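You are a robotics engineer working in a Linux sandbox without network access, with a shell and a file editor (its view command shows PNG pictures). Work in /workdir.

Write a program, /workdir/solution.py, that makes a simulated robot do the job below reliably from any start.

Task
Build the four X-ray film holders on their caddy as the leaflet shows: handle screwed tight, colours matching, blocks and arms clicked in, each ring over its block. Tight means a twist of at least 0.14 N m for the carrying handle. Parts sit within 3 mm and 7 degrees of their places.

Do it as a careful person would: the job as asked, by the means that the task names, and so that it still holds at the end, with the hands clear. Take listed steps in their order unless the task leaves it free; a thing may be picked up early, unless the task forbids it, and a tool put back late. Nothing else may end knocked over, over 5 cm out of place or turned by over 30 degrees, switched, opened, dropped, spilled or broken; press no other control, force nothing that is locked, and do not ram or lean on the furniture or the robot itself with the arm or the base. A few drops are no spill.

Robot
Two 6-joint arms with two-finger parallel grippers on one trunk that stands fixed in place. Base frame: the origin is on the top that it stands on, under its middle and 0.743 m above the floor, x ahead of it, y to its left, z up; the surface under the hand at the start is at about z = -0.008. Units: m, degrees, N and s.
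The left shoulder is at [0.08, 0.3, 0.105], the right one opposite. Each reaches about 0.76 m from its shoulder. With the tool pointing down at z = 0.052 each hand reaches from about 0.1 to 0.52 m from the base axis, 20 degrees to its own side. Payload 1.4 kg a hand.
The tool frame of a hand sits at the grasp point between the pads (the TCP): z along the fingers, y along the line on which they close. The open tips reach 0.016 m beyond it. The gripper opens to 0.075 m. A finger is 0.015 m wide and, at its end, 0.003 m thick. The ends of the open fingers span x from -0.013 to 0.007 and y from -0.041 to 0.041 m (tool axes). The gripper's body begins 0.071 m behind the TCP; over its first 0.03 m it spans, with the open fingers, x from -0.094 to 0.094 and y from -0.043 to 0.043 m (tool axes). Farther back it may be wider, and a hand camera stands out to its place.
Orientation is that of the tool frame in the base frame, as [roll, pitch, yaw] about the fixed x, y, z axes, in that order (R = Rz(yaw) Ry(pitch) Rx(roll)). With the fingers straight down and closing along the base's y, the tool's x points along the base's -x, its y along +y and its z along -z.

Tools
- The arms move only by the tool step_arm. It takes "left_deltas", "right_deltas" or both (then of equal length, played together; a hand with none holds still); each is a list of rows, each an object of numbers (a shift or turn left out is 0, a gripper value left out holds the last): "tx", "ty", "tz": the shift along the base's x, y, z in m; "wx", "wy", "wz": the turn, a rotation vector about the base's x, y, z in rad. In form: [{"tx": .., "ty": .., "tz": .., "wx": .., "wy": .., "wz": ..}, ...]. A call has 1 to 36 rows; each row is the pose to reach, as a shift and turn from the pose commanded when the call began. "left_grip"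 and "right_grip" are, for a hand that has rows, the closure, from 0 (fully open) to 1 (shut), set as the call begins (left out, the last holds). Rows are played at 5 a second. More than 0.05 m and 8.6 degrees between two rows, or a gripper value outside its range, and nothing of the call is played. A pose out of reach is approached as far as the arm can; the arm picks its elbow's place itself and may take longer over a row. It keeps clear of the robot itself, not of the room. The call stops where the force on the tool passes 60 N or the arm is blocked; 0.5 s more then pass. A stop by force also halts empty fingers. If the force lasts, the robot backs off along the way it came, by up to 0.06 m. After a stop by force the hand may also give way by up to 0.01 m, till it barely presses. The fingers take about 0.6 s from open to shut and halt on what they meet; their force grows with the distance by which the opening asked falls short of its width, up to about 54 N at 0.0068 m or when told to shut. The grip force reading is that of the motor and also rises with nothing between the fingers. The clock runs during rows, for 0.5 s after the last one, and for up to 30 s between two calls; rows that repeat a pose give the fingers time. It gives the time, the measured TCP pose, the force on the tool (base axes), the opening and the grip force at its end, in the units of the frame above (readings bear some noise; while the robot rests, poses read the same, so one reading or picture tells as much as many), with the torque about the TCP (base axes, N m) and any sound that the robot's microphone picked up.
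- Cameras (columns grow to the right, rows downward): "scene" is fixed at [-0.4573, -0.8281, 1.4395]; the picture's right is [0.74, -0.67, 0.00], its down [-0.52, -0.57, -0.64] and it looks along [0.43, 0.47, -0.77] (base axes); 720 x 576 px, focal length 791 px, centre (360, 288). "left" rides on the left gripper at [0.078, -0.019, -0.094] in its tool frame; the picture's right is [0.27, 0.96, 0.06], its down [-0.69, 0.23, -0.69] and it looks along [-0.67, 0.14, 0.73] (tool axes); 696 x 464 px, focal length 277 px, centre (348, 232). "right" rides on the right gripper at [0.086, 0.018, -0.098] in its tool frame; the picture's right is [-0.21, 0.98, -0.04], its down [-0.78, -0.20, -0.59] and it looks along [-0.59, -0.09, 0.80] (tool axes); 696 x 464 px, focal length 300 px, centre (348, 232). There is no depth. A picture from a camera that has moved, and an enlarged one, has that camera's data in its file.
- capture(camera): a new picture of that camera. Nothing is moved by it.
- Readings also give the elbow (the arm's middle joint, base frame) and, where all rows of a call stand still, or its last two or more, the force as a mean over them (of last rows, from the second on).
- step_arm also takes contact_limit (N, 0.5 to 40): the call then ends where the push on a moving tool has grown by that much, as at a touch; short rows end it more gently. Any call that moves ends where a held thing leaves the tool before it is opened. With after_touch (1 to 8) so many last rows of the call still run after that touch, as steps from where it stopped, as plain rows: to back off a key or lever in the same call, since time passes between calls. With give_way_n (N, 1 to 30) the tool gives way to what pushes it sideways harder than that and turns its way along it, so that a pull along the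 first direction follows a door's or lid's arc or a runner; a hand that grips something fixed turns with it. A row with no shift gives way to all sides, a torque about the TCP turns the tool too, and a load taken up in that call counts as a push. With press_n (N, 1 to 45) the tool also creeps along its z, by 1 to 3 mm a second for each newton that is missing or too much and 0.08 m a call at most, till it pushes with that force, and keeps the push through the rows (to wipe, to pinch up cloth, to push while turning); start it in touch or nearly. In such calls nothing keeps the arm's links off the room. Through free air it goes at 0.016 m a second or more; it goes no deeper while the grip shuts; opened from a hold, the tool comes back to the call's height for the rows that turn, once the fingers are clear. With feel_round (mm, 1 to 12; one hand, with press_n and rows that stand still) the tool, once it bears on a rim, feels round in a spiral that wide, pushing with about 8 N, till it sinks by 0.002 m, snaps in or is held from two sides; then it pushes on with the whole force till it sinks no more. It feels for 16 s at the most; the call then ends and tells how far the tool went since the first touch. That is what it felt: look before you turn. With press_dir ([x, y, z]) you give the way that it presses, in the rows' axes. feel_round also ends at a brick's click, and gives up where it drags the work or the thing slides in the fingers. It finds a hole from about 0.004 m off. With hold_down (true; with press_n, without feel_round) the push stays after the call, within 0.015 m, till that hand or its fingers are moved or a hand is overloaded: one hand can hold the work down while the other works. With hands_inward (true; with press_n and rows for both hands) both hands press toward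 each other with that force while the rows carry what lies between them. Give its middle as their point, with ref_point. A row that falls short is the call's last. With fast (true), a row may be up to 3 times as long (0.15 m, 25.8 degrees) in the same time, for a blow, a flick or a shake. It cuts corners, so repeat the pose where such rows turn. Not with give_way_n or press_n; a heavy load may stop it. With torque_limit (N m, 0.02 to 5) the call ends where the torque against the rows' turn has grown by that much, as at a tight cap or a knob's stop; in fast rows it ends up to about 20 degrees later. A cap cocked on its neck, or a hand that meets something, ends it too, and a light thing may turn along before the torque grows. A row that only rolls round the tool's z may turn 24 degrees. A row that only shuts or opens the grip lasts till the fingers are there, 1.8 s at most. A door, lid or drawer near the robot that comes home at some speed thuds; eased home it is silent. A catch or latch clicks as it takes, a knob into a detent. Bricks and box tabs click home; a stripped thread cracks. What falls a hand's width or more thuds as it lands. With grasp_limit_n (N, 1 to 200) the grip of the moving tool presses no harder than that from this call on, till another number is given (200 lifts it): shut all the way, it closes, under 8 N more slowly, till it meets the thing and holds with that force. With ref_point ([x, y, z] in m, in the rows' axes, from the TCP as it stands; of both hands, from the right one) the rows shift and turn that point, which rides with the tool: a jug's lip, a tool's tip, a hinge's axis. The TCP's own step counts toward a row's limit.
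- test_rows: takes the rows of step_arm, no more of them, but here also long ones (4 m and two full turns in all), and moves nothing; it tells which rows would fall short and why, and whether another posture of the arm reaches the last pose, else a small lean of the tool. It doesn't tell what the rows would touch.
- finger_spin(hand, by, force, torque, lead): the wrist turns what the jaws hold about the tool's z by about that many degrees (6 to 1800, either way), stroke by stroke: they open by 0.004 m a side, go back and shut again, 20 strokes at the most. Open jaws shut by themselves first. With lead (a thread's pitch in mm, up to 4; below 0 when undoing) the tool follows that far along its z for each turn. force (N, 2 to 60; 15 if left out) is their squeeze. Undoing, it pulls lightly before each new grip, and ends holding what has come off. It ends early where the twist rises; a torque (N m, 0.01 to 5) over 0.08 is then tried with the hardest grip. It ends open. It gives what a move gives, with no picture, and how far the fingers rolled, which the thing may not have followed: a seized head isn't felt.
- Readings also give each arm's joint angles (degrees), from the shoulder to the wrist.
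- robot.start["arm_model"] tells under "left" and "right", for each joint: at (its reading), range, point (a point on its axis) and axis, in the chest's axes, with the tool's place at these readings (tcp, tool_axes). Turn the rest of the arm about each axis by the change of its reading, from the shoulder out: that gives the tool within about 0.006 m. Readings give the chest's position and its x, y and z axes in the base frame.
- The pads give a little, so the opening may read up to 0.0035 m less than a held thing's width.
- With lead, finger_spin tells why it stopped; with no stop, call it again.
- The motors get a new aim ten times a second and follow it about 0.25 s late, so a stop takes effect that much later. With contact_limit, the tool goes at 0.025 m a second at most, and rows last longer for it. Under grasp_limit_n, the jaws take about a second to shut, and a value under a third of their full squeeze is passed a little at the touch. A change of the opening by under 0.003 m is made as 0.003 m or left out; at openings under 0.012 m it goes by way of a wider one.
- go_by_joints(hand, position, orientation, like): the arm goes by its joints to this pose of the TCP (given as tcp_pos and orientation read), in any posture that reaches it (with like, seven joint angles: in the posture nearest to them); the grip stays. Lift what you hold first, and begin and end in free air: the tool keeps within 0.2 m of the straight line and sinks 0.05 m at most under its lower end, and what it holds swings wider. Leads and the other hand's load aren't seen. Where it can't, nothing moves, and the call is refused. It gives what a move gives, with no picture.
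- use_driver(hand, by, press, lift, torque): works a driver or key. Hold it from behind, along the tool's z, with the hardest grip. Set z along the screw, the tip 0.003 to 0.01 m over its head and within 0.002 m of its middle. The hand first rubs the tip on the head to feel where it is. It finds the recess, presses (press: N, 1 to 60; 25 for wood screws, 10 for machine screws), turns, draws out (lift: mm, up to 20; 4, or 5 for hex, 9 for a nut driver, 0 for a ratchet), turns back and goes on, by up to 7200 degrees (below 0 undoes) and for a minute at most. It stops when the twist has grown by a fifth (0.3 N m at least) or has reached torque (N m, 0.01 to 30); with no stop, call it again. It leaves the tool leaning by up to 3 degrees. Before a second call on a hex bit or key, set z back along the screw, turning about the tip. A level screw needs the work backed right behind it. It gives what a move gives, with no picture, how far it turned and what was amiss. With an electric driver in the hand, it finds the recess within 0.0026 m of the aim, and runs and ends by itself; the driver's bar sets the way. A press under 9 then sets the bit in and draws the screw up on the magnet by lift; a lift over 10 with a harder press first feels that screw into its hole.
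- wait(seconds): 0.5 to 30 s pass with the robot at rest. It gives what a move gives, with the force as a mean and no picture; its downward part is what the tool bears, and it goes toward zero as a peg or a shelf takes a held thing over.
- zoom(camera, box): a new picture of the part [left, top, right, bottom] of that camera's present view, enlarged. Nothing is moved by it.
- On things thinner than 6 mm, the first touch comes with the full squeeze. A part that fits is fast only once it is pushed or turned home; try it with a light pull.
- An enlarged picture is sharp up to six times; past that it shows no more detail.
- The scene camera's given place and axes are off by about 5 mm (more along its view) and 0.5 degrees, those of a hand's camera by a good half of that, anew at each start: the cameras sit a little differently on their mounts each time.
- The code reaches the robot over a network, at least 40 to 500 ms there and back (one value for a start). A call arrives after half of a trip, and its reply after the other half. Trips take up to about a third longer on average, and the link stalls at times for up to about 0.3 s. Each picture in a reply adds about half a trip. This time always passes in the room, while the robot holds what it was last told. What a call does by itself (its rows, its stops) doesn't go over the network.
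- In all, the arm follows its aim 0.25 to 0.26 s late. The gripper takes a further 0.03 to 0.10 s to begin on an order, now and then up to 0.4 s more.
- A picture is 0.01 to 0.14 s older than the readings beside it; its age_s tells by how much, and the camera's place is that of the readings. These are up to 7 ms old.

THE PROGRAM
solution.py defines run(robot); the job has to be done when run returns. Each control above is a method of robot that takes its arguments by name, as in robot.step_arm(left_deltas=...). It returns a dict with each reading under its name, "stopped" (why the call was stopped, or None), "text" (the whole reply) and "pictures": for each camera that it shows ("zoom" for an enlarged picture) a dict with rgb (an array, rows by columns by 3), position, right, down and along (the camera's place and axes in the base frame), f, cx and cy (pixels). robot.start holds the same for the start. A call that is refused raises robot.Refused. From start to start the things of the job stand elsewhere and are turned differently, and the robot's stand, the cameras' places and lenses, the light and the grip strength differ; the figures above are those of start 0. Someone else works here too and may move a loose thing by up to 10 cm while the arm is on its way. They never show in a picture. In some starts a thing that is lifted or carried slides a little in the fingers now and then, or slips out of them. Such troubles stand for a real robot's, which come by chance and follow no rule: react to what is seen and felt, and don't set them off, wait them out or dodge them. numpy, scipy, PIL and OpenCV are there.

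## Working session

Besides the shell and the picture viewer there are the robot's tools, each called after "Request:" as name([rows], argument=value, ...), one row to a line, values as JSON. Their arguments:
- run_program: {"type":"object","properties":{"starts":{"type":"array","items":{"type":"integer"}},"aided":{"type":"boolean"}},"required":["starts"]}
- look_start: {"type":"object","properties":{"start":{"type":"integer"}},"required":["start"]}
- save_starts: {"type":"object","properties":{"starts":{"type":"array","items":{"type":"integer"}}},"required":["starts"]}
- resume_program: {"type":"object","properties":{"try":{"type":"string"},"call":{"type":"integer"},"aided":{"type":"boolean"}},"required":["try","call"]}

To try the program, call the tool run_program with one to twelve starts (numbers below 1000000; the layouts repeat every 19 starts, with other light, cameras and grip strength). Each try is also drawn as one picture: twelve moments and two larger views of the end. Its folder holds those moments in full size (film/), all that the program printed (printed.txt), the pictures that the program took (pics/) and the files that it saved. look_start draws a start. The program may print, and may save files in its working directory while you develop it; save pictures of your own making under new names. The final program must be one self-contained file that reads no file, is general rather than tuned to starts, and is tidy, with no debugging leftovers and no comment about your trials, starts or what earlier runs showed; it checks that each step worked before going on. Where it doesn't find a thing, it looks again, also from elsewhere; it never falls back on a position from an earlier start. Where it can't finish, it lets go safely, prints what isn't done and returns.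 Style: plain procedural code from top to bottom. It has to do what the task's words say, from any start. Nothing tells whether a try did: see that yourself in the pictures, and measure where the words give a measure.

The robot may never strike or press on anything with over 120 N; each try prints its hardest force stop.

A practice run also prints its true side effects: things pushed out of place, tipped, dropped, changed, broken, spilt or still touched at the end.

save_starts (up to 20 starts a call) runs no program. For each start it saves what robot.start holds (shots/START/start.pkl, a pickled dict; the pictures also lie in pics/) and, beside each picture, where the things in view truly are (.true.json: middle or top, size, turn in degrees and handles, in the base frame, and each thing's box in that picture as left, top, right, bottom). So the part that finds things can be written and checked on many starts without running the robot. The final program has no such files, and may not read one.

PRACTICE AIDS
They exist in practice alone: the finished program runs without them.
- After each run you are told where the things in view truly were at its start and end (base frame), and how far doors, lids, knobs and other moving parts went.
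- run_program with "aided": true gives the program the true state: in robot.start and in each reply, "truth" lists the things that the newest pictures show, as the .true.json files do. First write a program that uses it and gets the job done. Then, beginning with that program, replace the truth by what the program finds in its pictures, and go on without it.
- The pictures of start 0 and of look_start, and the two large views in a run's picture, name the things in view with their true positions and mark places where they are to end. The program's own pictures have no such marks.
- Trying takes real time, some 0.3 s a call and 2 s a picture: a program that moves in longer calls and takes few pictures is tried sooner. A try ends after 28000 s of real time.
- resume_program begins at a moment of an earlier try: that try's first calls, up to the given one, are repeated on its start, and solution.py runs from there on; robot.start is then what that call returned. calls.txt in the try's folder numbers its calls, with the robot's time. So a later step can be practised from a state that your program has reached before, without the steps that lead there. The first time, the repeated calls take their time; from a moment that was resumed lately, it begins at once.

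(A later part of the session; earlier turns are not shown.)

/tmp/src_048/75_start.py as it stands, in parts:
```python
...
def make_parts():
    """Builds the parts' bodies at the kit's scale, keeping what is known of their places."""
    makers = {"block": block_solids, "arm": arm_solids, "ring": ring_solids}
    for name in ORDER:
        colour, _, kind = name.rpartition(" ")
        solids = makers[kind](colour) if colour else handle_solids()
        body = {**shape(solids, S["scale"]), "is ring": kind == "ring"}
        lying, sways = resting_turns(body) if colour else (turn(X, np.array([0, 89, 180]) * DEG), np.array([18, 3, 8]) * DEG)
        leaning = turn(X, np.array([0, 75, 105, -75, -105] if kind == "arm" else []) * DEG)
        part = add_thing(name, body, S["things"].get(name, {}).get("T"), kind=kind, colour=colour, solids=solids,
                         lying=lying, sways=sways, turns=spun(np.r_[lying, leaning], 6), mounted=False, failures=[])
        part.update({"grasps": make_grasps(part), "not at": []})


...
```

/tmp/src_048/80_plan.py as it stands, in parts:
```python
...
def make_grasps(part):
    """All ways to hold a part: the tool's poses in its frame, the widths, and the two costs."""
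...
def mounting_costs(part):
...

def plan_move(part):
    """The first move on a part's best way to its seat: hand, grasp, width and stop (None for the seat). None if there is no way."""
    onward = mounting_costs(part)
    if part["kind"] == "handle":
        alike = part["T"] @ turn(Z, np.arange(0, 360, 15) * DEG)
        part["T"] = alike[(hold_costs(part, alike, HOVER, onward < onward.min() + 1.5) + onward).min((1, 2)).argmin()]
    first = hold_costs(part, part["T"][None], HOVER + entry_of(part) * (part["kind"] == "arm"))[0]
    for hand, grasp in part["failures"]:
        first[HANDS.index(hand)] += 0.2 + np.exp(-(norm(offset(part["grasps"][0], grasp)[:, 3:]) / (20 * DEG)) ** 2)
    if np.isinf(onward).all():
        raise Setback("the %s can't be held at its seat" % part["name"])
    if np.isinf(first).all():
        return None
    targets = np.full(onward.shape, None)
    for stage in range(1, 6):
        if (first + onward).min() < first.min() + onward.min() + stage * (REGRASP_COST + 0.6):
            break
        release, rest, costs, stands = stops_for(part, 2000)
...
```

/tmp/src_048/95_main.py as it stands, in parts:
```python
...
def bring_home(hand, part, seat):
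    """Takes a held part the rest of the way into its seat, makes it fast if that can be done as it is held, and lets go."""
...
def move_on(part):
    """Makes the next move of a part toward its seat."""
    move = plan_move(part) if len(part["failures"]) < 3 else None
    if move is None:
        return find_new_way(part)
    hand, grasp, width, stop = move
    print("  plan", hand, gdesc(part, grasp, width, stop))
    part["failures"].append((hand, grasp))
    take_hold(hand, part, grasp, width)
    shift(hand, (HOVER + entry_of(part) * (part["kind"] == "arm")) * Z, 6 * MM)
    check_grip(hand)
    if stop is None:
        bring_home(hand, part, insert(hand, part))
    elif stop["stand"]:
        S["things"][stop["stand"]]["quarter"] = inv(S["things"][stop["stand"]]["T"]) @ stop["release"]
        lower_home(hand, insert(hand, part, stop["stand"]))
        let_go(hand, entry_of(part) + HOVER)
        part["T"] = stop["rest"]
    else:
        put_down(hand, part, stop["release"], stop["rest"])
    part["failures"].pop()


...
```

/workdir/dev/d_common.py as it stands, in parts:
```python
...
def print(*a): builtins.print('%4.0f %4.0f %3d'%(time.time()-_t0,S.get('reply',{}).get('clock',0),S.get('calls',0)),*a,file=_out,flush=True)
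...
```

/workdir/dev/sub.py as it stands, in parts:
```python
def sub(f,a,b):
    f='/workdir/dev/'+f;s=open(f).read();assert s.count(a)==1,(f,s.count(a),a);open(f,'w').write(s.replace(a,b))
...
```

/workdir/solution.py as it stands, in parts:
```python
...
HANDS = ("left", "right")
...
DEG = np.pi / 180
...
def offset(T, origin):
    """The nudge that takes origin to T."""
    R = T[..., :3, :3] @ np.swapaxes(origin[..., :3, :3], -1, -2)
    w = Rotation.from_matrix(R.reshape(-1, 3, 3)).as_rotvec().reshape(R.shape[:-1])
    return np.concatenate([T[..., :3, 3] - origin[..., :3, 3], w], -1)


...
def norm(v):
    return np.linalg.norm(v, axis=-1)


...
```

View /tmp/red84.png

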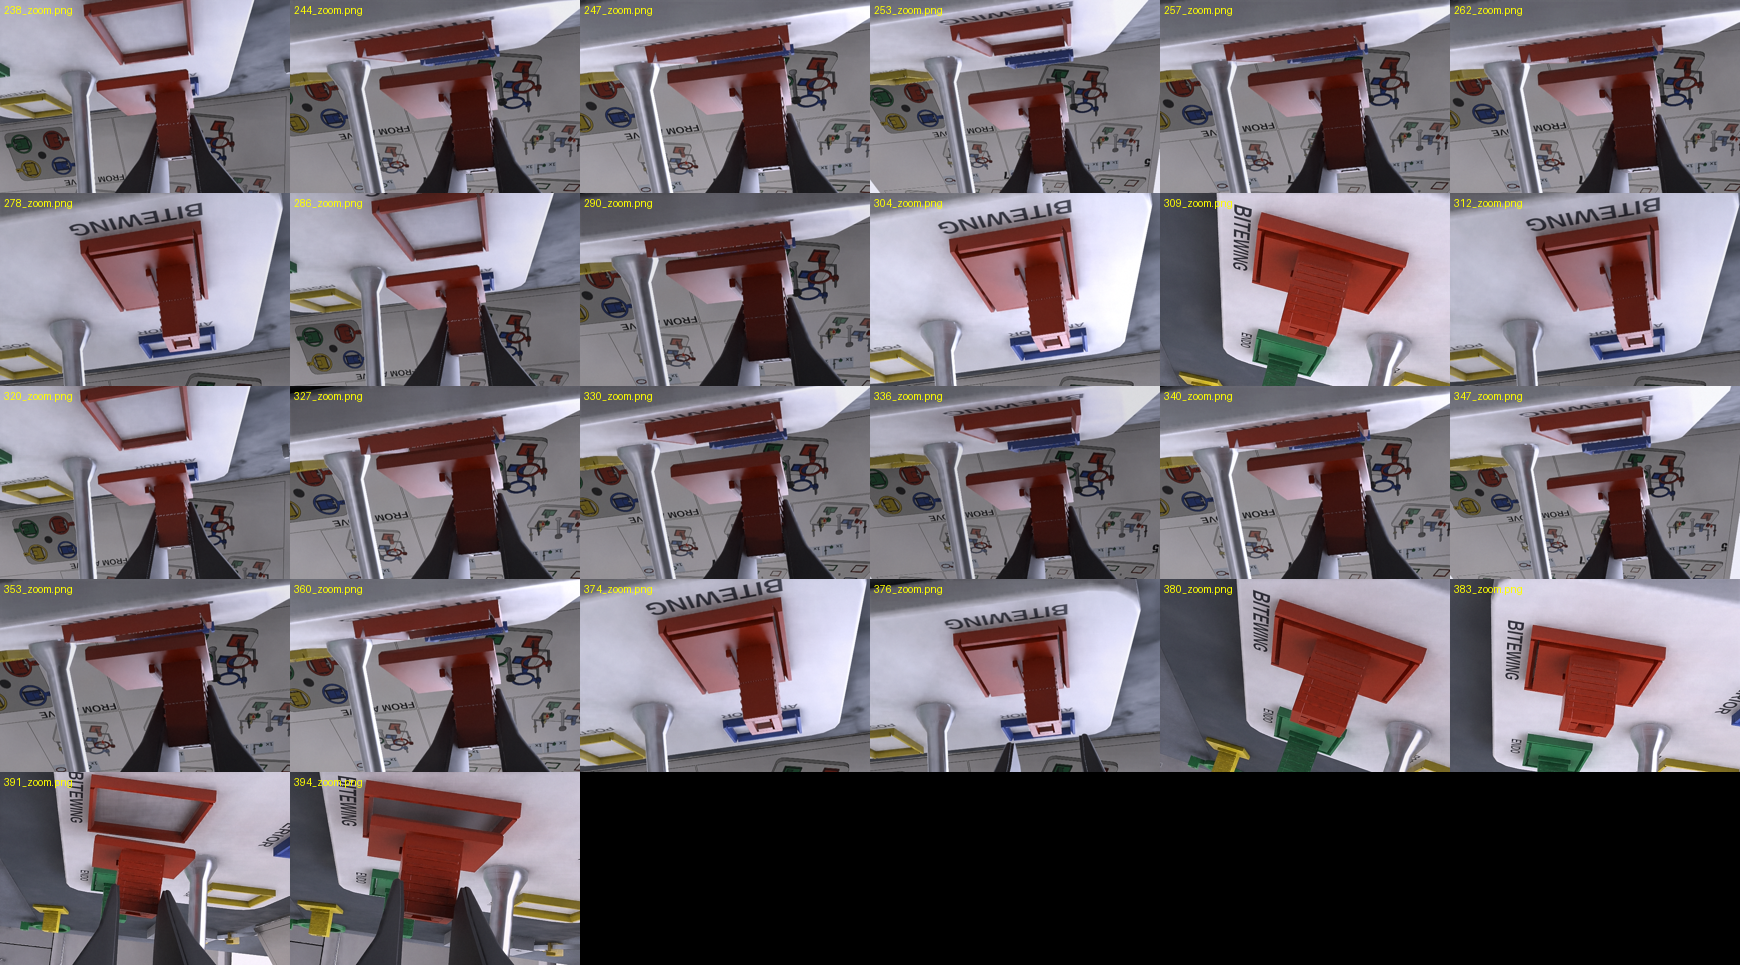

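```bash
cd /workdir; python3 - <<'EOF'
import glob,re
rows=[]
for f in sorted(glob.glob('runs/0[34]*_start*/log.txt')):
    L=open(f).read().split('\n');part=None;cur=None
    for l in L:
        m=re.search(r'begin (.*)',l)
        if m: part=m[1];cur=None
        if part and 'block' in part:
            m=re.search(r'plan (\w+) (w\d+) lean ([+-]\d+)>([+-]\d+) (\w+)',l)
            if m:
                cur=None
                if m[5]=='SEAT':
                    cur=dict(f=f[5:-8],part=part,hand=m[1],w=m[2],lean=int(m[4]),push=[],ok=False);rows.append(cur)
            m=re.search(r' push (\d+)',l)
            if m and cur: cur['push'].append(int(m[1]));cur['last']=l
            if cur and ('clicked in' in l or 'done' in l): cur['ok']=True
rows=[r for r in rows if r['push']]
import collections
print(len(rows))
for lo,hi in ((-90,-50),(-50,-35),(-35,-20),(-20,0),(0,20),(20,35),(35,50),(50,90)):
    R=[r for r in rows if lo<=r['lean']<hi]
    print(lo,hi,len(R),'fail',sum(r['push'][-1]==48 and not r['ok'] for r in R),'notok',sum(not r['ok'] for r in R),collections.Counter(r['push'][-1] for r in R).most_common())
for r in rows:
    if not r['ok'] and r['f']>'036': print(r['f'],r['part'],r['hand'],r['w'],r['lean'],r['push'],r['last'][15:110])
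EOF
cat dev/d_common.py | grep -n "def gdesc" -A12
```

```text
149
-90 -50 0 fail 0 notok 0 []
-50 -35 0 fail 0 notok 0 []
-35 -20 1 fail 0 notok 0 [(22, 1)]
-20 0 18 fail 0 notok 0 [(37, 5), (12, 4), (22, 4), (43, 3), (30, 2)]
0 20 92 fail 0 notok 0 [(37, 37), (22, 22), (43, 13), (12, 12), (30, 8)]
20 35 14 fail 1 notok 1 [(22, 5), (12, 3), (30, 2), (37, 2), (43, 1), (48, 1)]
35 50 24 fail 1 notok 2 [(37, 10), (22, 6), (43, 5), (30, 2), (48, 1)]
50 90 0 fail 0 notok 0 []
037_start200 yellow block right w20 45 [12, 22, 30, 12, 22, 30, 37, 43, 48, 12, 22, 30, 37, 43, 48]   push 48 [ -5.55  -3.65 -18.43  -1.75   1.63   0.34] [-1.1, -1.1, 46.6]
041_start74 red block left w13 30 [12, 22, 30, 37, 43, 48]   push 48 [-8.38  0.81 -7.71 -0.1   2.33  0.2 ] [-0.4, 1.6, 28.6]
043_start200 yellow block right w20 45 [12, 22, 30]   push 30 [ -7.37  -3.95 -14.34  -1.36   1.89   0.41] [0.8, 1.0, 28.0]
62:def gdesc(p,G,w,stop):
63-    to=seat_of(p) if stop is None else stop['release'];L=lambda T:-np.arcsin((T@G)[2,0])/DEG
64-    return 'w%.0f lean %+.0f>%+.0f %s [%.1f %.1f|%.1f %.1f]'%(w/S['scale']*1000,L(p['T']),L(to),'SEAT' if stop is None else stop['stand'] or 'tbl(%d,%d,t%d)'%(*to[:2,3]*100,norm(offset(to,stop['rest'])[3:])/DEG+.5),*S['dev'][:4])
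```

```bash
cd /workdir/dev; python3 - <<'EOF'
from sub import *
sub('src/80_plan.py','''def plan_move(part):''','''def repeat_costs(part, failures):
    """For each hand and grasp, the cost of its likeness to the hands and grasps that have failed."""
    costs = np.zeros((len(HANDS), len(part["grasps"][0])))
    for hand, grasp in failures:
        costs[HANDS.index(hand)] += 0.2 + np.exp(-(norm(offset(part["grasps"][0], grasp)[:, 3:]) / (20 * DEG)) ** 2)
    return costs


def plan_move(part):''')
sub('src/80_plan.py','''    onward = mounting_costs(part)
''','''    onward = mounting_costs(part) + repeat_costs(part, part["mountings"])
''')
sub('src/80_plan.py','''    for hand, grasp in part["failures"]:
        first[HANDS.index(hand)] += 0.2 + np.exp(-(norm(offset(part["grasps"][0], grasp)[:, 3:]) / (20 * DEG)) ** 2)
''','''    first += repeat_costs(part, part["failures"])
''')
sub('src/75_start.py','''part.update({"grasps": make_grasps(part), "not at": []})''','''part.update({"grasps": make_grasps(part), "mountings": [], "not at": []})''')
sub('src/95_main.py','''    if stop is None:
        bring_home(''','''    if stop is None:
        part["mountings"].append((hand, grasp))
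        bring_home(''')
EOF
diff -r /tmp/src_048 src; cat d_full.py; grep -n "SETBACK" d_common.py; ./mk d_full.py; cat chk sb
```

```text
diff -r /tmp/src_048/75_start.py src/75_start.py
122c122
<         part.update({"grasps": make_grasps(part), "not at": []})
---
>         part.update({"grasps": make_grasps(part), "mountings": [], "not at": []})
diff -r /tmp/src_048/80_plan.py src/80_plan.py
186a187,194
> def repeat_costs(part, failures):
>     """For each hand and grasp, the cost of its likeness to the hands and grasps that have failed."""
>     costs = np.zeros((len(HANDS), len(part["grasps"][0])))
>     for hand, grasp in failures:
>         costs[HANDS.index(hand)] += 0.2 + np.exp(-(norm(offset(part["grasps"][0], grasp)[:, 3:]) / (20 * DEG)) ** 2)
>     return costs
> 
> 
189c197
<     onward = mounting_costs(part)
---
>     onward = mounting_costs(part) + repeat_costs(part, part["mountings"])
194,195c202
<     for hand, grasp in part["failures"]:
<         first[HANDS.index(hand)] += 0.2 + np.exp(-(norm(offset(part["grasps"][0], grasp)[:, 3:]) / (20 * DEG)) ** 2)
---
>     first += repeat_costs(part, part["failures"])
diff -r /tmp/src_048/95_main.py src/95_main.py
92a93
>         part["mountings"].append((hand, grasp))
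def main(robot):
    _real_run(Counted(robot))
_real_run=run
_ts=take_stock
def take_stock():
    _ts();checkpoint('stock');print('missing',[p['name'] for p in missing_parts()])
_fh=free_hands;_sb=[]
def free_hands():
    _sb.append((S['reply']['clock'],len(mounted_parts())))
    same=[t for t,n in _sb if n==_sb[-1][1]]
    if len(same)>7 or same[-1]-same[0]>450: raise RuntimeError('dev stop')
    _fh()
#!/bin/sh
# short outcome of runs: snaps, mounted, clock
for d in /workdir/runs/$1*; do echo "$(basename $d) snaps $(grep -c "heard.*snap" $d/log.txt) plans $(grep -c ' plan ' $d/log.txt) setbacks $(grep -c SETBACK $d/log.txt) last: $(grep -E '^ *[0-9]+ +[0-9]+ +[0-9]+ +begin .*$' $d/log.txt | tail -n1 | tr -s ' ')"; done
#!/bin/sh
# setbacks of runs
for d in /workdir/runs/$1*; do echo "# $(basename $d) $(tail -n1 $d/log.txt | cut -c1-14)"; grep -E 'SETBACK|!!|tight|loose|missing \[.+\]|Error|Not done|^ *[0-9]+ +[0-9]+ +[0-9]+ (the|no|there) ' $d/log.txt | grep -v -E "torque grew|\{'heard': 'snap'|\{'stops so" | sed -E 's/^ *[0-9]+ +[0-9]+ +//; s/SETBACK /S:/; s/the //g' | tr -s ' ' | cut -c1-90 | awk '{c=$1;$1="";if($0==p){printf ",%s",c}else{printf "\n%s @%s",$0,c};p=$0}END{print ""}' | tail -n +2; done
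```

Request:
run_program(starts=[84,200,318,319,320,322], aided=true)

```text
start 84: the program ran to its end; ended at 1547 s after 686 calls; force stops 0; side effects: none; picture: runs/049_start84/film.png
truly, at the start (base frame, m): blue aiming ring middle [0.451, 0.451, 0.011], turned -40.0 degrees; yellow aiming ring middle [0.489, -0.224, 0.011], turned -88.0 degrees; red aiming ring middle [0.232, 0.432, 0.011], turned 25.0 degrees; green aiming ring middle [0.249, -0.258, 0.011], turned -180.0 degrees; carrying handle middle [0.409, 0.285, 0.068], turned -126.0 degrees; blue bite block middle [0.288, 0.334, 0.016], turned 119.0 degrees; blue aiming arm middle [0.336, 0.501, 0.009], turned -103.0 degrees; yellow bite block middle [0.261, -0.113, 0.02], turned -75.0 degrees; yellow aiming arm middle [0.533, -0.132, 0.008], turned 166.0 degrees; red bite block middle [0.147, 0.227, 0.012], turned 58.0 degrees; red aiming arm middle [0.338, 0.362, 0.011], turned 15.0 degrees; green bite block middle [0.367, -0.252, 0.02], turned 79.0 degrees; green aiming arm middle [0.42, -0.149, 0.058], turned -87.0 degrees; holder caddy middle [0.36, 0.135, 0.017], turned -87.0 degrees; film holder work board middle [0.362, 0.108, 0.008], turned -87.0 degrees; leaflet middle [0.616, 0.123, 0.129], turned -87.0 degrees
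truly, at the end (base frame, m): blue aiming ring middle [0.401, 0.2, 0.102], turned 93.0 degrees; yellow aiming ring middle [0.408, 0.075, 0.102], turned -88.0 degrees; red aiming ring middle [0.311, 0.196, 0.102], turned 92.0 degrees; green aiming ring middle [0.317, 0.07, 0.102], turned -88.0 degrees; carrying handle middle [0.359, 0.135, 0.082], turned 95.0 degrees; blue bite block middle [0.401, 0.191, 0.034], turned -87.0 degrees; blue aiming arm middle [0.4, 0.217, 0.089], turned -87.0 degrees; yellow bite block middle [0.407, 0.085, 0.034], turned -87.0 degrees; yellow aiming arm middle [0.408, 0.059, 0.089], turned -88.0 degrees; red bite block middle [0.311, 0.186, 0.034], turned -87.0 degrees; red aiming arm middle [0.31, 0.212, 0.089], turned -88.0 degrees; green bite block middle [0.317, 0.08, 0.034], turned -87.0 degrees; green aiming arm middle [0.318, 0.054, 0.089], turned -88.0 degrees; holder caddy middle [0.359, 0.135, 0.017], turned -87.0 degrees; film holder work board middle [0.362, 0.108, 0.008], turned -87.0 degrees; leaflet middle [0.616, 0.123, 0.129], turned -87.0 degrees

start 200: the program ran to its end; ended at 1458 s after 694 calls; force stops 0; side effects: none; picture: runs/049_start200/film.png
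truly, at the start (base frame, m): blue aiming ring middle [0.192, -0.249, 0.006], turned 166.0 degrees; yellow aiming ring middle [0.357, -0.29, 0.006], turned 54.0 degrees; red aiming ring middle [0.251, 0.391, 0.006], turned 81.0 degrees; green aiming ring middle [0.38, 0.446, 0.006], turned 120.0 degrees; carrying handle middle [0.418, 0.231, 0.062], turned -75.0 degrees; blue bite block middle [0.207, 0.309, 0.002], turned 113.0 degrees; blue aiming arm middle [0.486, 0.336, 0.006], turned -131.0 degrees; yellow bite block middle [0.3, -0.157, 0.014], turned 175.0 degrees; yellow aiming arm middle [0.457, -0.238, 0.004], turned -122.0 degrees; red bite block middle [0.254, 0.216, 0.014], turned -8.0 degrees; red aiming arm middle [0.335, 0.347, 0.006], turned -86.0 degrees; green bite block middle [0.105, -0.022, 0.007], turned 108.0 degrees; green aiming arm middle [0.446, -0.313, -0.002], turned -95.0 degrees; holder caddy middle [0.356, 0.104, 0.011], turned -96.0 degrees; film holder work board middle [0.354, 0.078, 0.002], turned -96.0 degrees; goods tray middle [0.32, -0.271, -0.12], turned -96.0 degrees
truly, at the end (base frame, m): blue aiming ring middle [0.407, 0.16, 0.095], turned 84.0 degrees; yellow aiming ring middle [0.394, 0.037, 0.095], turned -96.0 degrees; red aiming ring middle [0.318, 0.17, 0.095], turned 85.0 degrees; green aiming ring middle [0.305, 0.047, 0.095], turned -95.0 degrees; carrying handle middle [0.356, 0.103, 0.075], turned 61.0 degrees; blue bite block middle [0.405, 0.151, 0.028], turned -95.0 degrees; blue aiming arm middle [0.408, 0.177, 0.082], turned -96.0 degrees; yellow bite block middle [0.395, 0.047, 0.028], turned -96.0 degrees; yellow aiming arm middle [0.392, 0.021, 0.082], turned -96.0 degrees; red bite block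 middle [0.317, 0.16, 0.028], turned -95.0 degrees; red aiming arm middle [0.319, 0.186, 0.082], turned -95.0 degrees; green bite block middle [0.306, 0.056, 0.028], turned -96.0 degrees; green aiming arm middle [0.303, 0.03, 0.082], turned -95.0 degrees; holder caddy middle [0.356, 0.103, 0.011], turned -96.0 degrees; film holder work board middle [0.354, 0.078, 0.002], turned -96.0 degrees; goods tray middle [0.32, -0.271, -0.12], turned -96.0 degrees

start 318: the program ran to its end; ended at 1278 s after 605 calls; force stops 0; side effects: none; picture: runs/049_start318/film.png
truly, at the start (base frame, m): blue aiming ring middle [0.425, 0.431, 0.006], turned 158.0 degrees; yellow aiming ring middle [0.443, -0.314, 0.007], turned -93.0 degrees; red aiming ring middle [0.242, 0.356, 0.009], turned 179.0 degrees; green aiming ring middle [0.192, -0.341, 0.009], turned 179.0 degrees; carrying handle middle [0.354, 0.217, 0.066], turned 68.0 degrees; blue bite block middle [0.179, 0.192, 0.014], turned 33.0 degrees; blue aiming arm middle [0.4, 0.277, 0.056], turned -2.0 degrees; yellow bite block middle [0.371, -0.282, 0.018], turned 89.0 degrees; yellow aiming arm middle [0.313, -0.292, 0.01], turned 170.0 degrees; red bite block middle [0.163, 0.253, 0.018], turned 90.0 degrees; red aiming arm middle [0.301, 0.275, 0.01], turned 32.0 degrees; green bite block middle [0.216, -0.204, 0.018], turned 54.0 degrees; green aiming arm middle [0.287, -0.212, 0.01], turned -27.0 degrees; holder caddy middle [0.298, 0.06, 0.015], turned -92.0 degrees; film holder work board middle [0.297, 0.033, 0.006], turned -92.0 degrees; leaflet middle [0.557, 0.016, 0.128], turned -92.0 degrees
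truly, at the end (base frame, m): blue aiming ring middle [0.344, 0.12, 0.1], turned 89.0 degrees; yellow aiming ring middle [0.341, -0.004, 0.1], turned -92.0 degrees; red aiming ring middle [0.254, 0.122, 0.1], turned 88.0 degrees; green aiming ring middle [0.252, -0.002, 0.1], turned -91.0 degrees; carrying handle middle [0.298, 0.059, 0.079], turned 99.0 degrees; blue bite block middle [0.344, 0.111, 0.032], turned -91.0 degrees; blue aiming arm middle [0.344, 0.137, 0.086], turned -91.0 degrees; yellow bite block middle [0.341, 0.006, 0.032], turned -92.0 degrees; yellow aiming arm middle [0.341, -0.02, 0.086], turned -92.0 degrees; red bite block middle [0.254, 0.113, 0.032], turned -91.0 degrees; red aiming arm middle [0.255, 0.139, 0.086], turned -92.0 degrees; green bite block middle [0.252, 0.008, 0.032], turned -91.0 degrees; green aiming arm middle [0.251, -0.019, 0.086], turned -91.0 degrees; holder caddy middle [0.298, 0.059, 0.015], turned -91.0 degrees

start 319: the program ran to its end; ended at 1272 s after 681 calls; force stops 0; side effects: none; picture: runs/049_start319/film.png
truly, at the start (base frame, m): blue aiming ring middle [0.326, -0.207, 0.011], turned 37.0 degrees; yellow aiming ring middle [0.438, 0.5, 0.011], turned -43.0 degrees; red aiming ring middle [0.236, 0.459, 0.011], turned 87.0 degrees; green aiming ring middle [0.218, -0.292, 0.008], turned 44.0 degrees; carrying handle middle [0.394, 0.291, 0.068], turned 88.0 degrees; blue bite block middle [0.265, 0.38, 0.015], turned 45.0 degrees; blue aiming arm middle [0.394, 0.324, 0.013], turned 111.0 degrees; yellow bite block middle [0.476, -0.295, 0.016], turned -22.0 degrees; yellow aiming arm middle [0.394, -0.144, 0.017], turned -106.0 degrees; red bite block middle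 [0.147, 0.193, 0.012], turned -120.0 degrees; red aiming arm middle [0.33, 0.33, 0.011], turned 18.0 degrees; green bite block middle [0.134, -0.082, 0.012], turned -5.0 degrees; green aiming arm middle [0.507, -0.145, 0.008], turned -180.0 degrees; holder caddy middle [0.357, 0.139, 0.016], turned -90.0 degrees; film holder work board middle [0.357, 0.112, 0.007], turned -90.0 degrees; leaflet middle [0.626, 0.126, 0.129], turned -90.0 degrees
truly, at the end (base frame, m): blue aiming ring middle [0.402, 0.202, 0.103], turned 90.0 degrees; yellow aiming ring middle [0.402, 0.075, 0.103], turned -92.0 degrees; red aiming ring middle [0.311, 0.201, 0.103], turned 90.0 degrees; green aiming ring middle [0.311, 0.075, 0.103], turned -91.0 degrees; carrying handle middle [0.356, 0.138, 0.082], turned -28.0 degrees; blue bite block middle [0.402, 0.192, 0.033], turned -90.0 degrees; blue aiming arm middle [0.402, 0.218, 0.089], turned -90.0 degrees; yellow bite block middle [0.402, 0.085, 0.033], turned -90.0 degrees; yellow aiming arm middle [0.402, 0.058, 0.089], turned -92.0 degrees; red bite block middle [0.31, 0.192, 0.033], turned -90.0 degrees; red aiming arm middle [0.31, 0.218, 0.089], turned -90.0 degrees; green bite block middle [0.311, 0.084, 0.033], turned -90.0 degrees; green aiming arm middle [0.31, 0.058, 0.089], turned -91.0 degrees; holder caddy middle [0.356, 0.138, 0.016], turned -90.0 degrees; film holder work board middle [0.357, 0.112, 0.007], turned -90.0 degrees; leaflet middle [0.626, 0.126, 0.129], turned -90.0 degrees

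start 320: the program ran to its end; ended at 1355 s after 628 calls; force stops 0; side effects: none; picture: runs/049_start320/film.png
truly, at the start (base frame, m): blue aiming ring middle [0.495, 0.268, 0.005], turned 134.0 degrees; yellow aiming ring middle [0.386, -0.473, 0.003], turned -174.0 degrees; red aiming ring middle [0.234, 0.313, 0.006], turned -47.0 degrees; carrying handle middle [0.396, 0.086, 0.062], turned 59.0 degrees; blue bite block middle [0.088, 0.075, 0.002], turned 161.0 degrees; blue aiming arm middle [0.333, 0.271, 0.006], turned -5.0 degrees; yellow bite block middle [0.291, -0.38, 0.014], turned -109.0 degrees; yellow aiming arm middle [0.405, -0.391, 0.004], turned -77.0 degrees; red aiming arm middle [0.405, 0.306, 0.003], turned 55.0 degrees; green bite block middle [0.189, -0.191, 0.014], turned 176.0 degrees; green aiming arm middle [0.234, -0.416, 0.006], turned 62.0 degrees; film holder work board middle [0.303, -0.065, 0.002], turned -97.0 degrees; leaflet middle [0.571, -0.082, 0.124], turned -97.0 degrees; holder caddy middle [0.307, -0.039, 0.011], turned -97.0 degrees
truly, at the end (base frame, m): blue aiming ring middle [0.358, 0.017, 0.096], turned 82.0 degrees; yellow aiming ring middle [0.342, -0.107, 0.096], turned -98.0 degrees; red aiming ring middle [0.269, 0.028, 0.096], turned 82.0 degrees; green aiming ring middle [0.253, -0.095, 0.096], turned -99.0 degrees; carrying handle middle [0.306, -0.039, 0.075], turned -26.0 degrees; blue bite block middle [0.357, 0.007, 0.028], turned -98.0 degrees; blue aiming arm middle [0.361, 0.033, 0.082], turned -98.0 degrees; yellow bite block middle [0.343, -0.097, 0.028], turned -98.0 degrees; yellow aiming arm middle [0.34, -0.123, 0.082], turned -98.0 degrees; red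 bite block middle [0.268, 0.019, 0.028], turned -98.0 degrees; red aiming arm middle [0.272, 0.045, 0.082], turned -98.0 degrees; green bite block middle [0.254, -0.085, 0.028], turned -98.0 degrees; green aiming arm middle [0.25, -0.111, 0.082], turned -99.0 degrees; leaflet middle [0.571, -0.082, 0.124], turned -97.0 degrees; film holder work board middle [0.303, -0.065, 0.002], turned -97.0 degrees

start 322: the program ran to its end; ended at 1510 s after 738 calls; force stops 0; side effects: none; picture: runs/049_start322/film.png
truly, at the start (base frame, m): blue aiming ring middle [0.507, 0.315, 0.006], turned -92.0 degrees; yellow aiming ring middle [0.284, -0.301, 0.006], turned -103.0 degrees; red aiming ring middle [0.281, 0.366, 0.003], turned 114.0 degrees; green aiming ring middle [0.377, -0.383, 0.006], turned 159.0 degrees; carrying handle middle [0.444, 0.129, 0.061], turned -50.0 degrees; blue bite block middle [0.215, 0.244, 0.006], turned 121.0 degrees; blue aiming arm middle [0.534, 0.214, 0.002], turned 67.0 degrees; yellow bite block middle [0.327, -0.193, 0.014], turned 143.0 degrees; yellow aiming arm middle [0.515, -0.351, -0.002], turned 129.0 degrees; red bite block middle [0.207, 0.095, 0.007], turned 167.0 degrees; red aiming arm middle [0.362, 0.172, 0.006], turned -2.0 degrees; green bite block middle [0.148, -0.227, 0.007], turned -84.0 degrees; green aiming arm middle [0.41, -0.254, 0.006], turned -27.0 degrees; film holder work board middle [0.363, -0.037, 0.002], turned -93.0 degrees; holder caddy middle [0.364, -0.01, 0.011], turned -93.0 degrees; leaflet middle [0.63, -0.059, 0.124], turned -94.0 degrees
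truly, at the end (base frame, m): blue aiming ring middle [0.413, 0.048, 0.095], turned 86.0 degrees; yellow aiming ring middle [0.403, -0.074, 0.095], turned -95.0 degrees; red aiming ring middle [0.325, 0.056, 0.095], turned 85.0 degrees; green aiming ring middle [0.315, -0.066, 0.095], turned -96.0 degrees; carrying handle middle [0.364, -0.009, 0.074], turned 145.0 degrees; blue bite block middle [0.412, 0.039, 0.027], turned -94.0 degrees; blue aiming arm middle [0.414, 0.065, 0.081], turned -94.0 degrees; yellow bite block middle [0.404, -0.064, 0.027], turned -95.0 degrees; yellow aiming arm middle [0.401, -0.09, 0.081], turned -95.0 degrees; red bite block middle [0.324, 0.046, 0.027], turned -95.0 degrees; red aiming arm middle [0.326, 0.072, 0.081], turned -95.0 degrees; green bite block middle [0.316, -0.057, 0.027], turned -95.0 degrees; green aiming arm middle [0.313, -0.083, 0.081], turned -96.0 degrees
```

```bash
cd /workdir/dev; ./chk 049; ./sb 049; echo; for s in 84 200; do echo == $s; grep -E "begin|plan |push (30|48)" ../runs/049_start$s/log.txt | cut -c10-100 | head -40; done
```

```text
049_start200 snaps 8 plans 26 setbacks 2 last: 1453 1415 671 begin red ring
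049_start318 snaps 8 plans 21 setbacks 0 last: 1167 1233 582 begin red ring
049_start319 snaps 8 plans 23 setbacks 2 last: 1185 1219 651 begin red ring
049_start320 snaps 8 plans 23 setbacks 2 last: 1211 1294 601 begin red ring
049_start322 snaps 8 plans 22 setbacks 1 last: 1384 1459 712 begin red ring
049_start84 snaps 8 plans 24 setbacks 3 last: 1405 1490 659 begin red ring
# 049_start200 1489 1455 693 
 tight 1335 0.57 @134
 The handle is screwed tight. @138
 !! {'stopped': 'stopped in row 7 (right hand): arm was blocked; commanded pose is now @218
 !! {'stopped in row 7 (right hand)': 'arm was blocked; commanded pose is now measured @218
 S:blue block lies otherwise than it did @278
 S:red arm is not where it was @524
# 049_start318 1206 1274 604 
 tight 1237 0.57 @150
 The handle is screwed tight. @154
# 049_start319 1228 1270 680 
 tight 1140 0.46 @168
 The handle is screwed tight. @172
 S:yellow block is not where it was @218
 S:blue block lies otherwise than it did @283
# 049_start320 1263 1351 627 
 tight 1080 0.47 @159
 The handle is screwed tight. @163
 S:blue block lies otherwise than it did @253,270
# 049_start322 1428 1506 737 
 tight 1583 0.43 @179
 The handle is screwed tight. @183
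 S:green block is not where it was @187
# 049_start84 1448 1544 685 
 tight 1185 0.61 @138
 The handle is screwed tight. @142
 !! {'stopped': 'stopped in row 7 (right hand): arm was blocked; commanded pose is now @242
 !! {'stopped in row 7 (right hand)': 'arm was blocked; commanded pose is now measured @242
 S:blue block lies otherwise than it did @310
 S:yellow arm lies otherwise than it did @354
 S:green ring did not go all way in @642

== 84
  82   begin handle
  82   plan left w28 lean +15>+15 SEAT [0.0 0.9|0.0 0.9]
 142   begin green block
 142   plan right w20 lean -7>-7 tbl(17,-3,t0) [0.0 2.0|0.0 0.0]
 158   plan left w20 lean +0>-0 SEAT [0.0 0.0|0.0 0.0]
 181   begin red block
 181   plan right w13 lean +45>+45 SEAT [0.6 0.8|0.4 0.7]
 241    push 30 [ -6.36   0.03 -18.31  -1.93   1.86   1.82] [1.4, 0.2, 28.8]
 247   plan left w20 lean +38>+38 SEAT [0.5 0.9|0.1 0.8]
 272   begin yellow block
 272   plan left w13 lean +7>+7 SEAT [0.0 0.0|0.0 0.0]
 292   begin blue block
 292   plan left w13 lean -14>+46 tbl(25,-9,t36) [0.1 3.7|0.1 0.0]
 307   plan left w20 lean -7>-7 SEAT [0.0 0.0|0.0 0.0]
 310   plan left w20 lean -7>-7 SEAT [0.0 0.0|0.0 0.0]
 334   begin yellow arm
 334   plan right w11 lean +39>-27 tbl(17,-12,t60) [0.9 12.7|0.8 0.4]
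 351   plan left w11 lean +42>-52 stand 1 [0.9 5.6|0.5 0.4]
 354   plan left w11 lean +44>-45 stand 1 [2.2 4.3|0.5 0.4]
 382   plan left w11 lean +15>+15 SEAT [0.3 0.4|0.1 0.4]
 408   begin blue arm
 408   plan left w11 lean +43>-45 stand 0 [1.3 4.6|0.8 0.3]
 428   plan left w11 lean +7>+7 SEAT [0.6 0.3|0.2 0.3]
 451   begin green arm
 451   plan right w11 lean +15>+15 SEAT [0.3 0.6|0.1 0.3]
 482   begin red arm
 482   plan left w11 lean -8>-12 tbl(11,6,t0) [0.8 11.4|0.7 0.3]
 500   plan right w11 lean +42>-52 stand 2 [1.1 7.3|0.5 0.3]
 526   plan left w14 lean +45>+45 SEAT [1.6 2.4|0.2 0.3]
 555   begin yellow ring
 555   plan right w14 lean +37>+37 SEAT [0.5 1.1|0.1 0.7]
 582   begin blue ring
 582   plan left w14 lean -0>+0 tbl(18,7,t0) [0.1 3.7|0.1 0.6]
 600   plan left w14 lean +15>+15 SEAT [0.7 0.9|0.1 0.6]
 622   begin green ring
 622   plan left w14 lean +30>+30 SEAT [1.1 1.6|0.4 0.2]
 659   begin red ring
 659   plan left w14 lean +15>+15 SEAT [0.7 0.9|0.1 0.6]
== 200
  72   begin handle
  72   plan left w28 lean +15>+15 SEAT [0.0 0.9|0.0 0.9]
 138   begin green block
 138   plan left w13 lean +38>+37 SEAT [0.2 0.8|0.1 0.0]
 157    push 30 [-5.69  5.22 -9.06  1.83  1.42 -0.72] [0.2, -1.9, 28.0]
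 162   begin red block
 162   plan right w13 lean +45>+45 SEAT [0.1 0.8|0.0 0.5]
 192    push 30 [ -7.51  -2.04 -15.13  -1.67   1.73   1.43] [1.5, 2.6, 28.3]
 197   begin yellow block
 197   plan right w20 lean +45>+45 SEAT [0.1 0.7|0.0 0.0]
 217    push 30 [ -6.46  -5.   -14.38  -1.59   1.77   0.18] [-1.3, -0.4, 28.1]
 223   plan left w13 lean +8>+8 SEAT [0.0 0.0|0.0 0.0]
 255    push 30 [-2.32  2.07 -7.2   0.89  0.8   0.03] [1.0, -1.5, 28.8]
 260   begin blue block
 260   plan left w13 lean -21>+39 tbl(23,-3,t36) [0.4 3.8|0.2 0.0]
 275   plan left w20 lean +0>+0 SEAT [0.0 0.0|0.0 0.0]
 278   plan left w20 lean +1>+0 SEAT [0.0 0.0|0.0 0.0]
 296    push 30 [-3.88  2.42 -8.51  0.79  1.25 -0.12] [-0.4, -0.1, 26.3]
 301   begin yellow arm
 301   plan right w11 lean +30>-52 stand 2 [0.9 4.3|0.6 0.4]
 323   plan right w11 lean +21>+15 SEAT [0.3 0.6|0.1 0.4]
 349   begin blue arm
 349   plan left w5 lean +19>+22 tbl(15,10,t0) [1.1 22.1|1.1 0.2]
 368   plan right w11 lean +42>-52 stand 3 [1.2 8.0|0.5 0.2]
 391   plan right w14 lean -15>-15 stand 2 [0.3 4.0|0.2 0.2]
 418   plan left w11 lean +36>+30 SEAT [0.4 0.7|0.1 0.2]
 451   begin green arm
 451   plan right w14 lean +15>+19 tbl(31,-3,t0) [1.2 8.3|1.1 0.3]
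 470   plan right w11 lean +42>-52 stand 2 [1.0 4.0|0.5 0.3]
 490   plan right w14 lean -15>-15 SEAT [0.3 0.3|0.1 0.3]
 520   begin red arm
 520   plan left w14 lean +44>-45 stand 0 [1.1 5.7|0.5 0.2]
 530   plan left w11 lean +45>-42 tbl(39,37,t0) [2.5 7.6|0.9 0.2]
 545   plan left w11 lean +7>+8 SEAT [0.8 0.3|0.2 0.2]
 566   begin yellow ring
 566   plan right w14 lean -0>+0 tbl(25,-11,t0) [0.1 3.1|0.1 0.4]
 585   plan right w14 lean +23>+22 SEAT [0.5 0.6|0.1 0.4]
 608   begin blue ring
 608   plan right w14 lean -0>+0 tbl(16,4,t0) [0.6 3.7|0.6 0.9]
 622   plan left w14 lean +15>+15 SEAT [0.7 0.9|0.1 0.9]
```

```bash
cd /workdir/dev; ./fin; python3 -m py_compile ../solution.py && echo ok; cp ../solution.py /tmp/final_050.py; rm -rf /tmp/src_050; cp -r src /tmp/src_050; diff /tmp/final_048.py ../solution.py; grep -n -E "open\(|pickle|truth|checkpoint|traceback" ../solution.py
```

```text
unused globals set()
2357 lines, longest 133
ok
1459c1459
<         part.update({"grasps": make_grasps(part), "not at": []})
---
>         part.update({"grasps": make_grasps(part), "mountings": [], "not at": []})
1670a1671,1678
> def repeat_costs(part, failures):
>     """For each hand and grasp, the cost of its likeness to the hands and grasps that have failed."""
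>     costs = np.zeros((len(HANDS), len(part["grasps"][0])))
>     for hand, grasp in failures:
>         costs[HANDS.index(hand)] += 0.2 + np.exp(-(norm(offset(part["grasps"][0], grasp)[:, 3:]) / (20 * DEG)) ** 2)
>     return costs
> 
> 
1673c1681
<     onward = mounting_costs(part)
---
>     onward = mounting_costs(part) + repeat_costs(part, part["mountings"])
1678,1679c1686
<     for hand, grasp in part["failures"]:
<         first[HANDS.index(hand)] += 0.2 + np.exp(-(norm(offset(part["grasps"][0], grasp)[:, 3:]) / (20 * DEG)) ** 2)
---
>     first += repeat_costs(part, part["failures"])
2255a2263
>         part["mountings"].append((hand, grasp))
```

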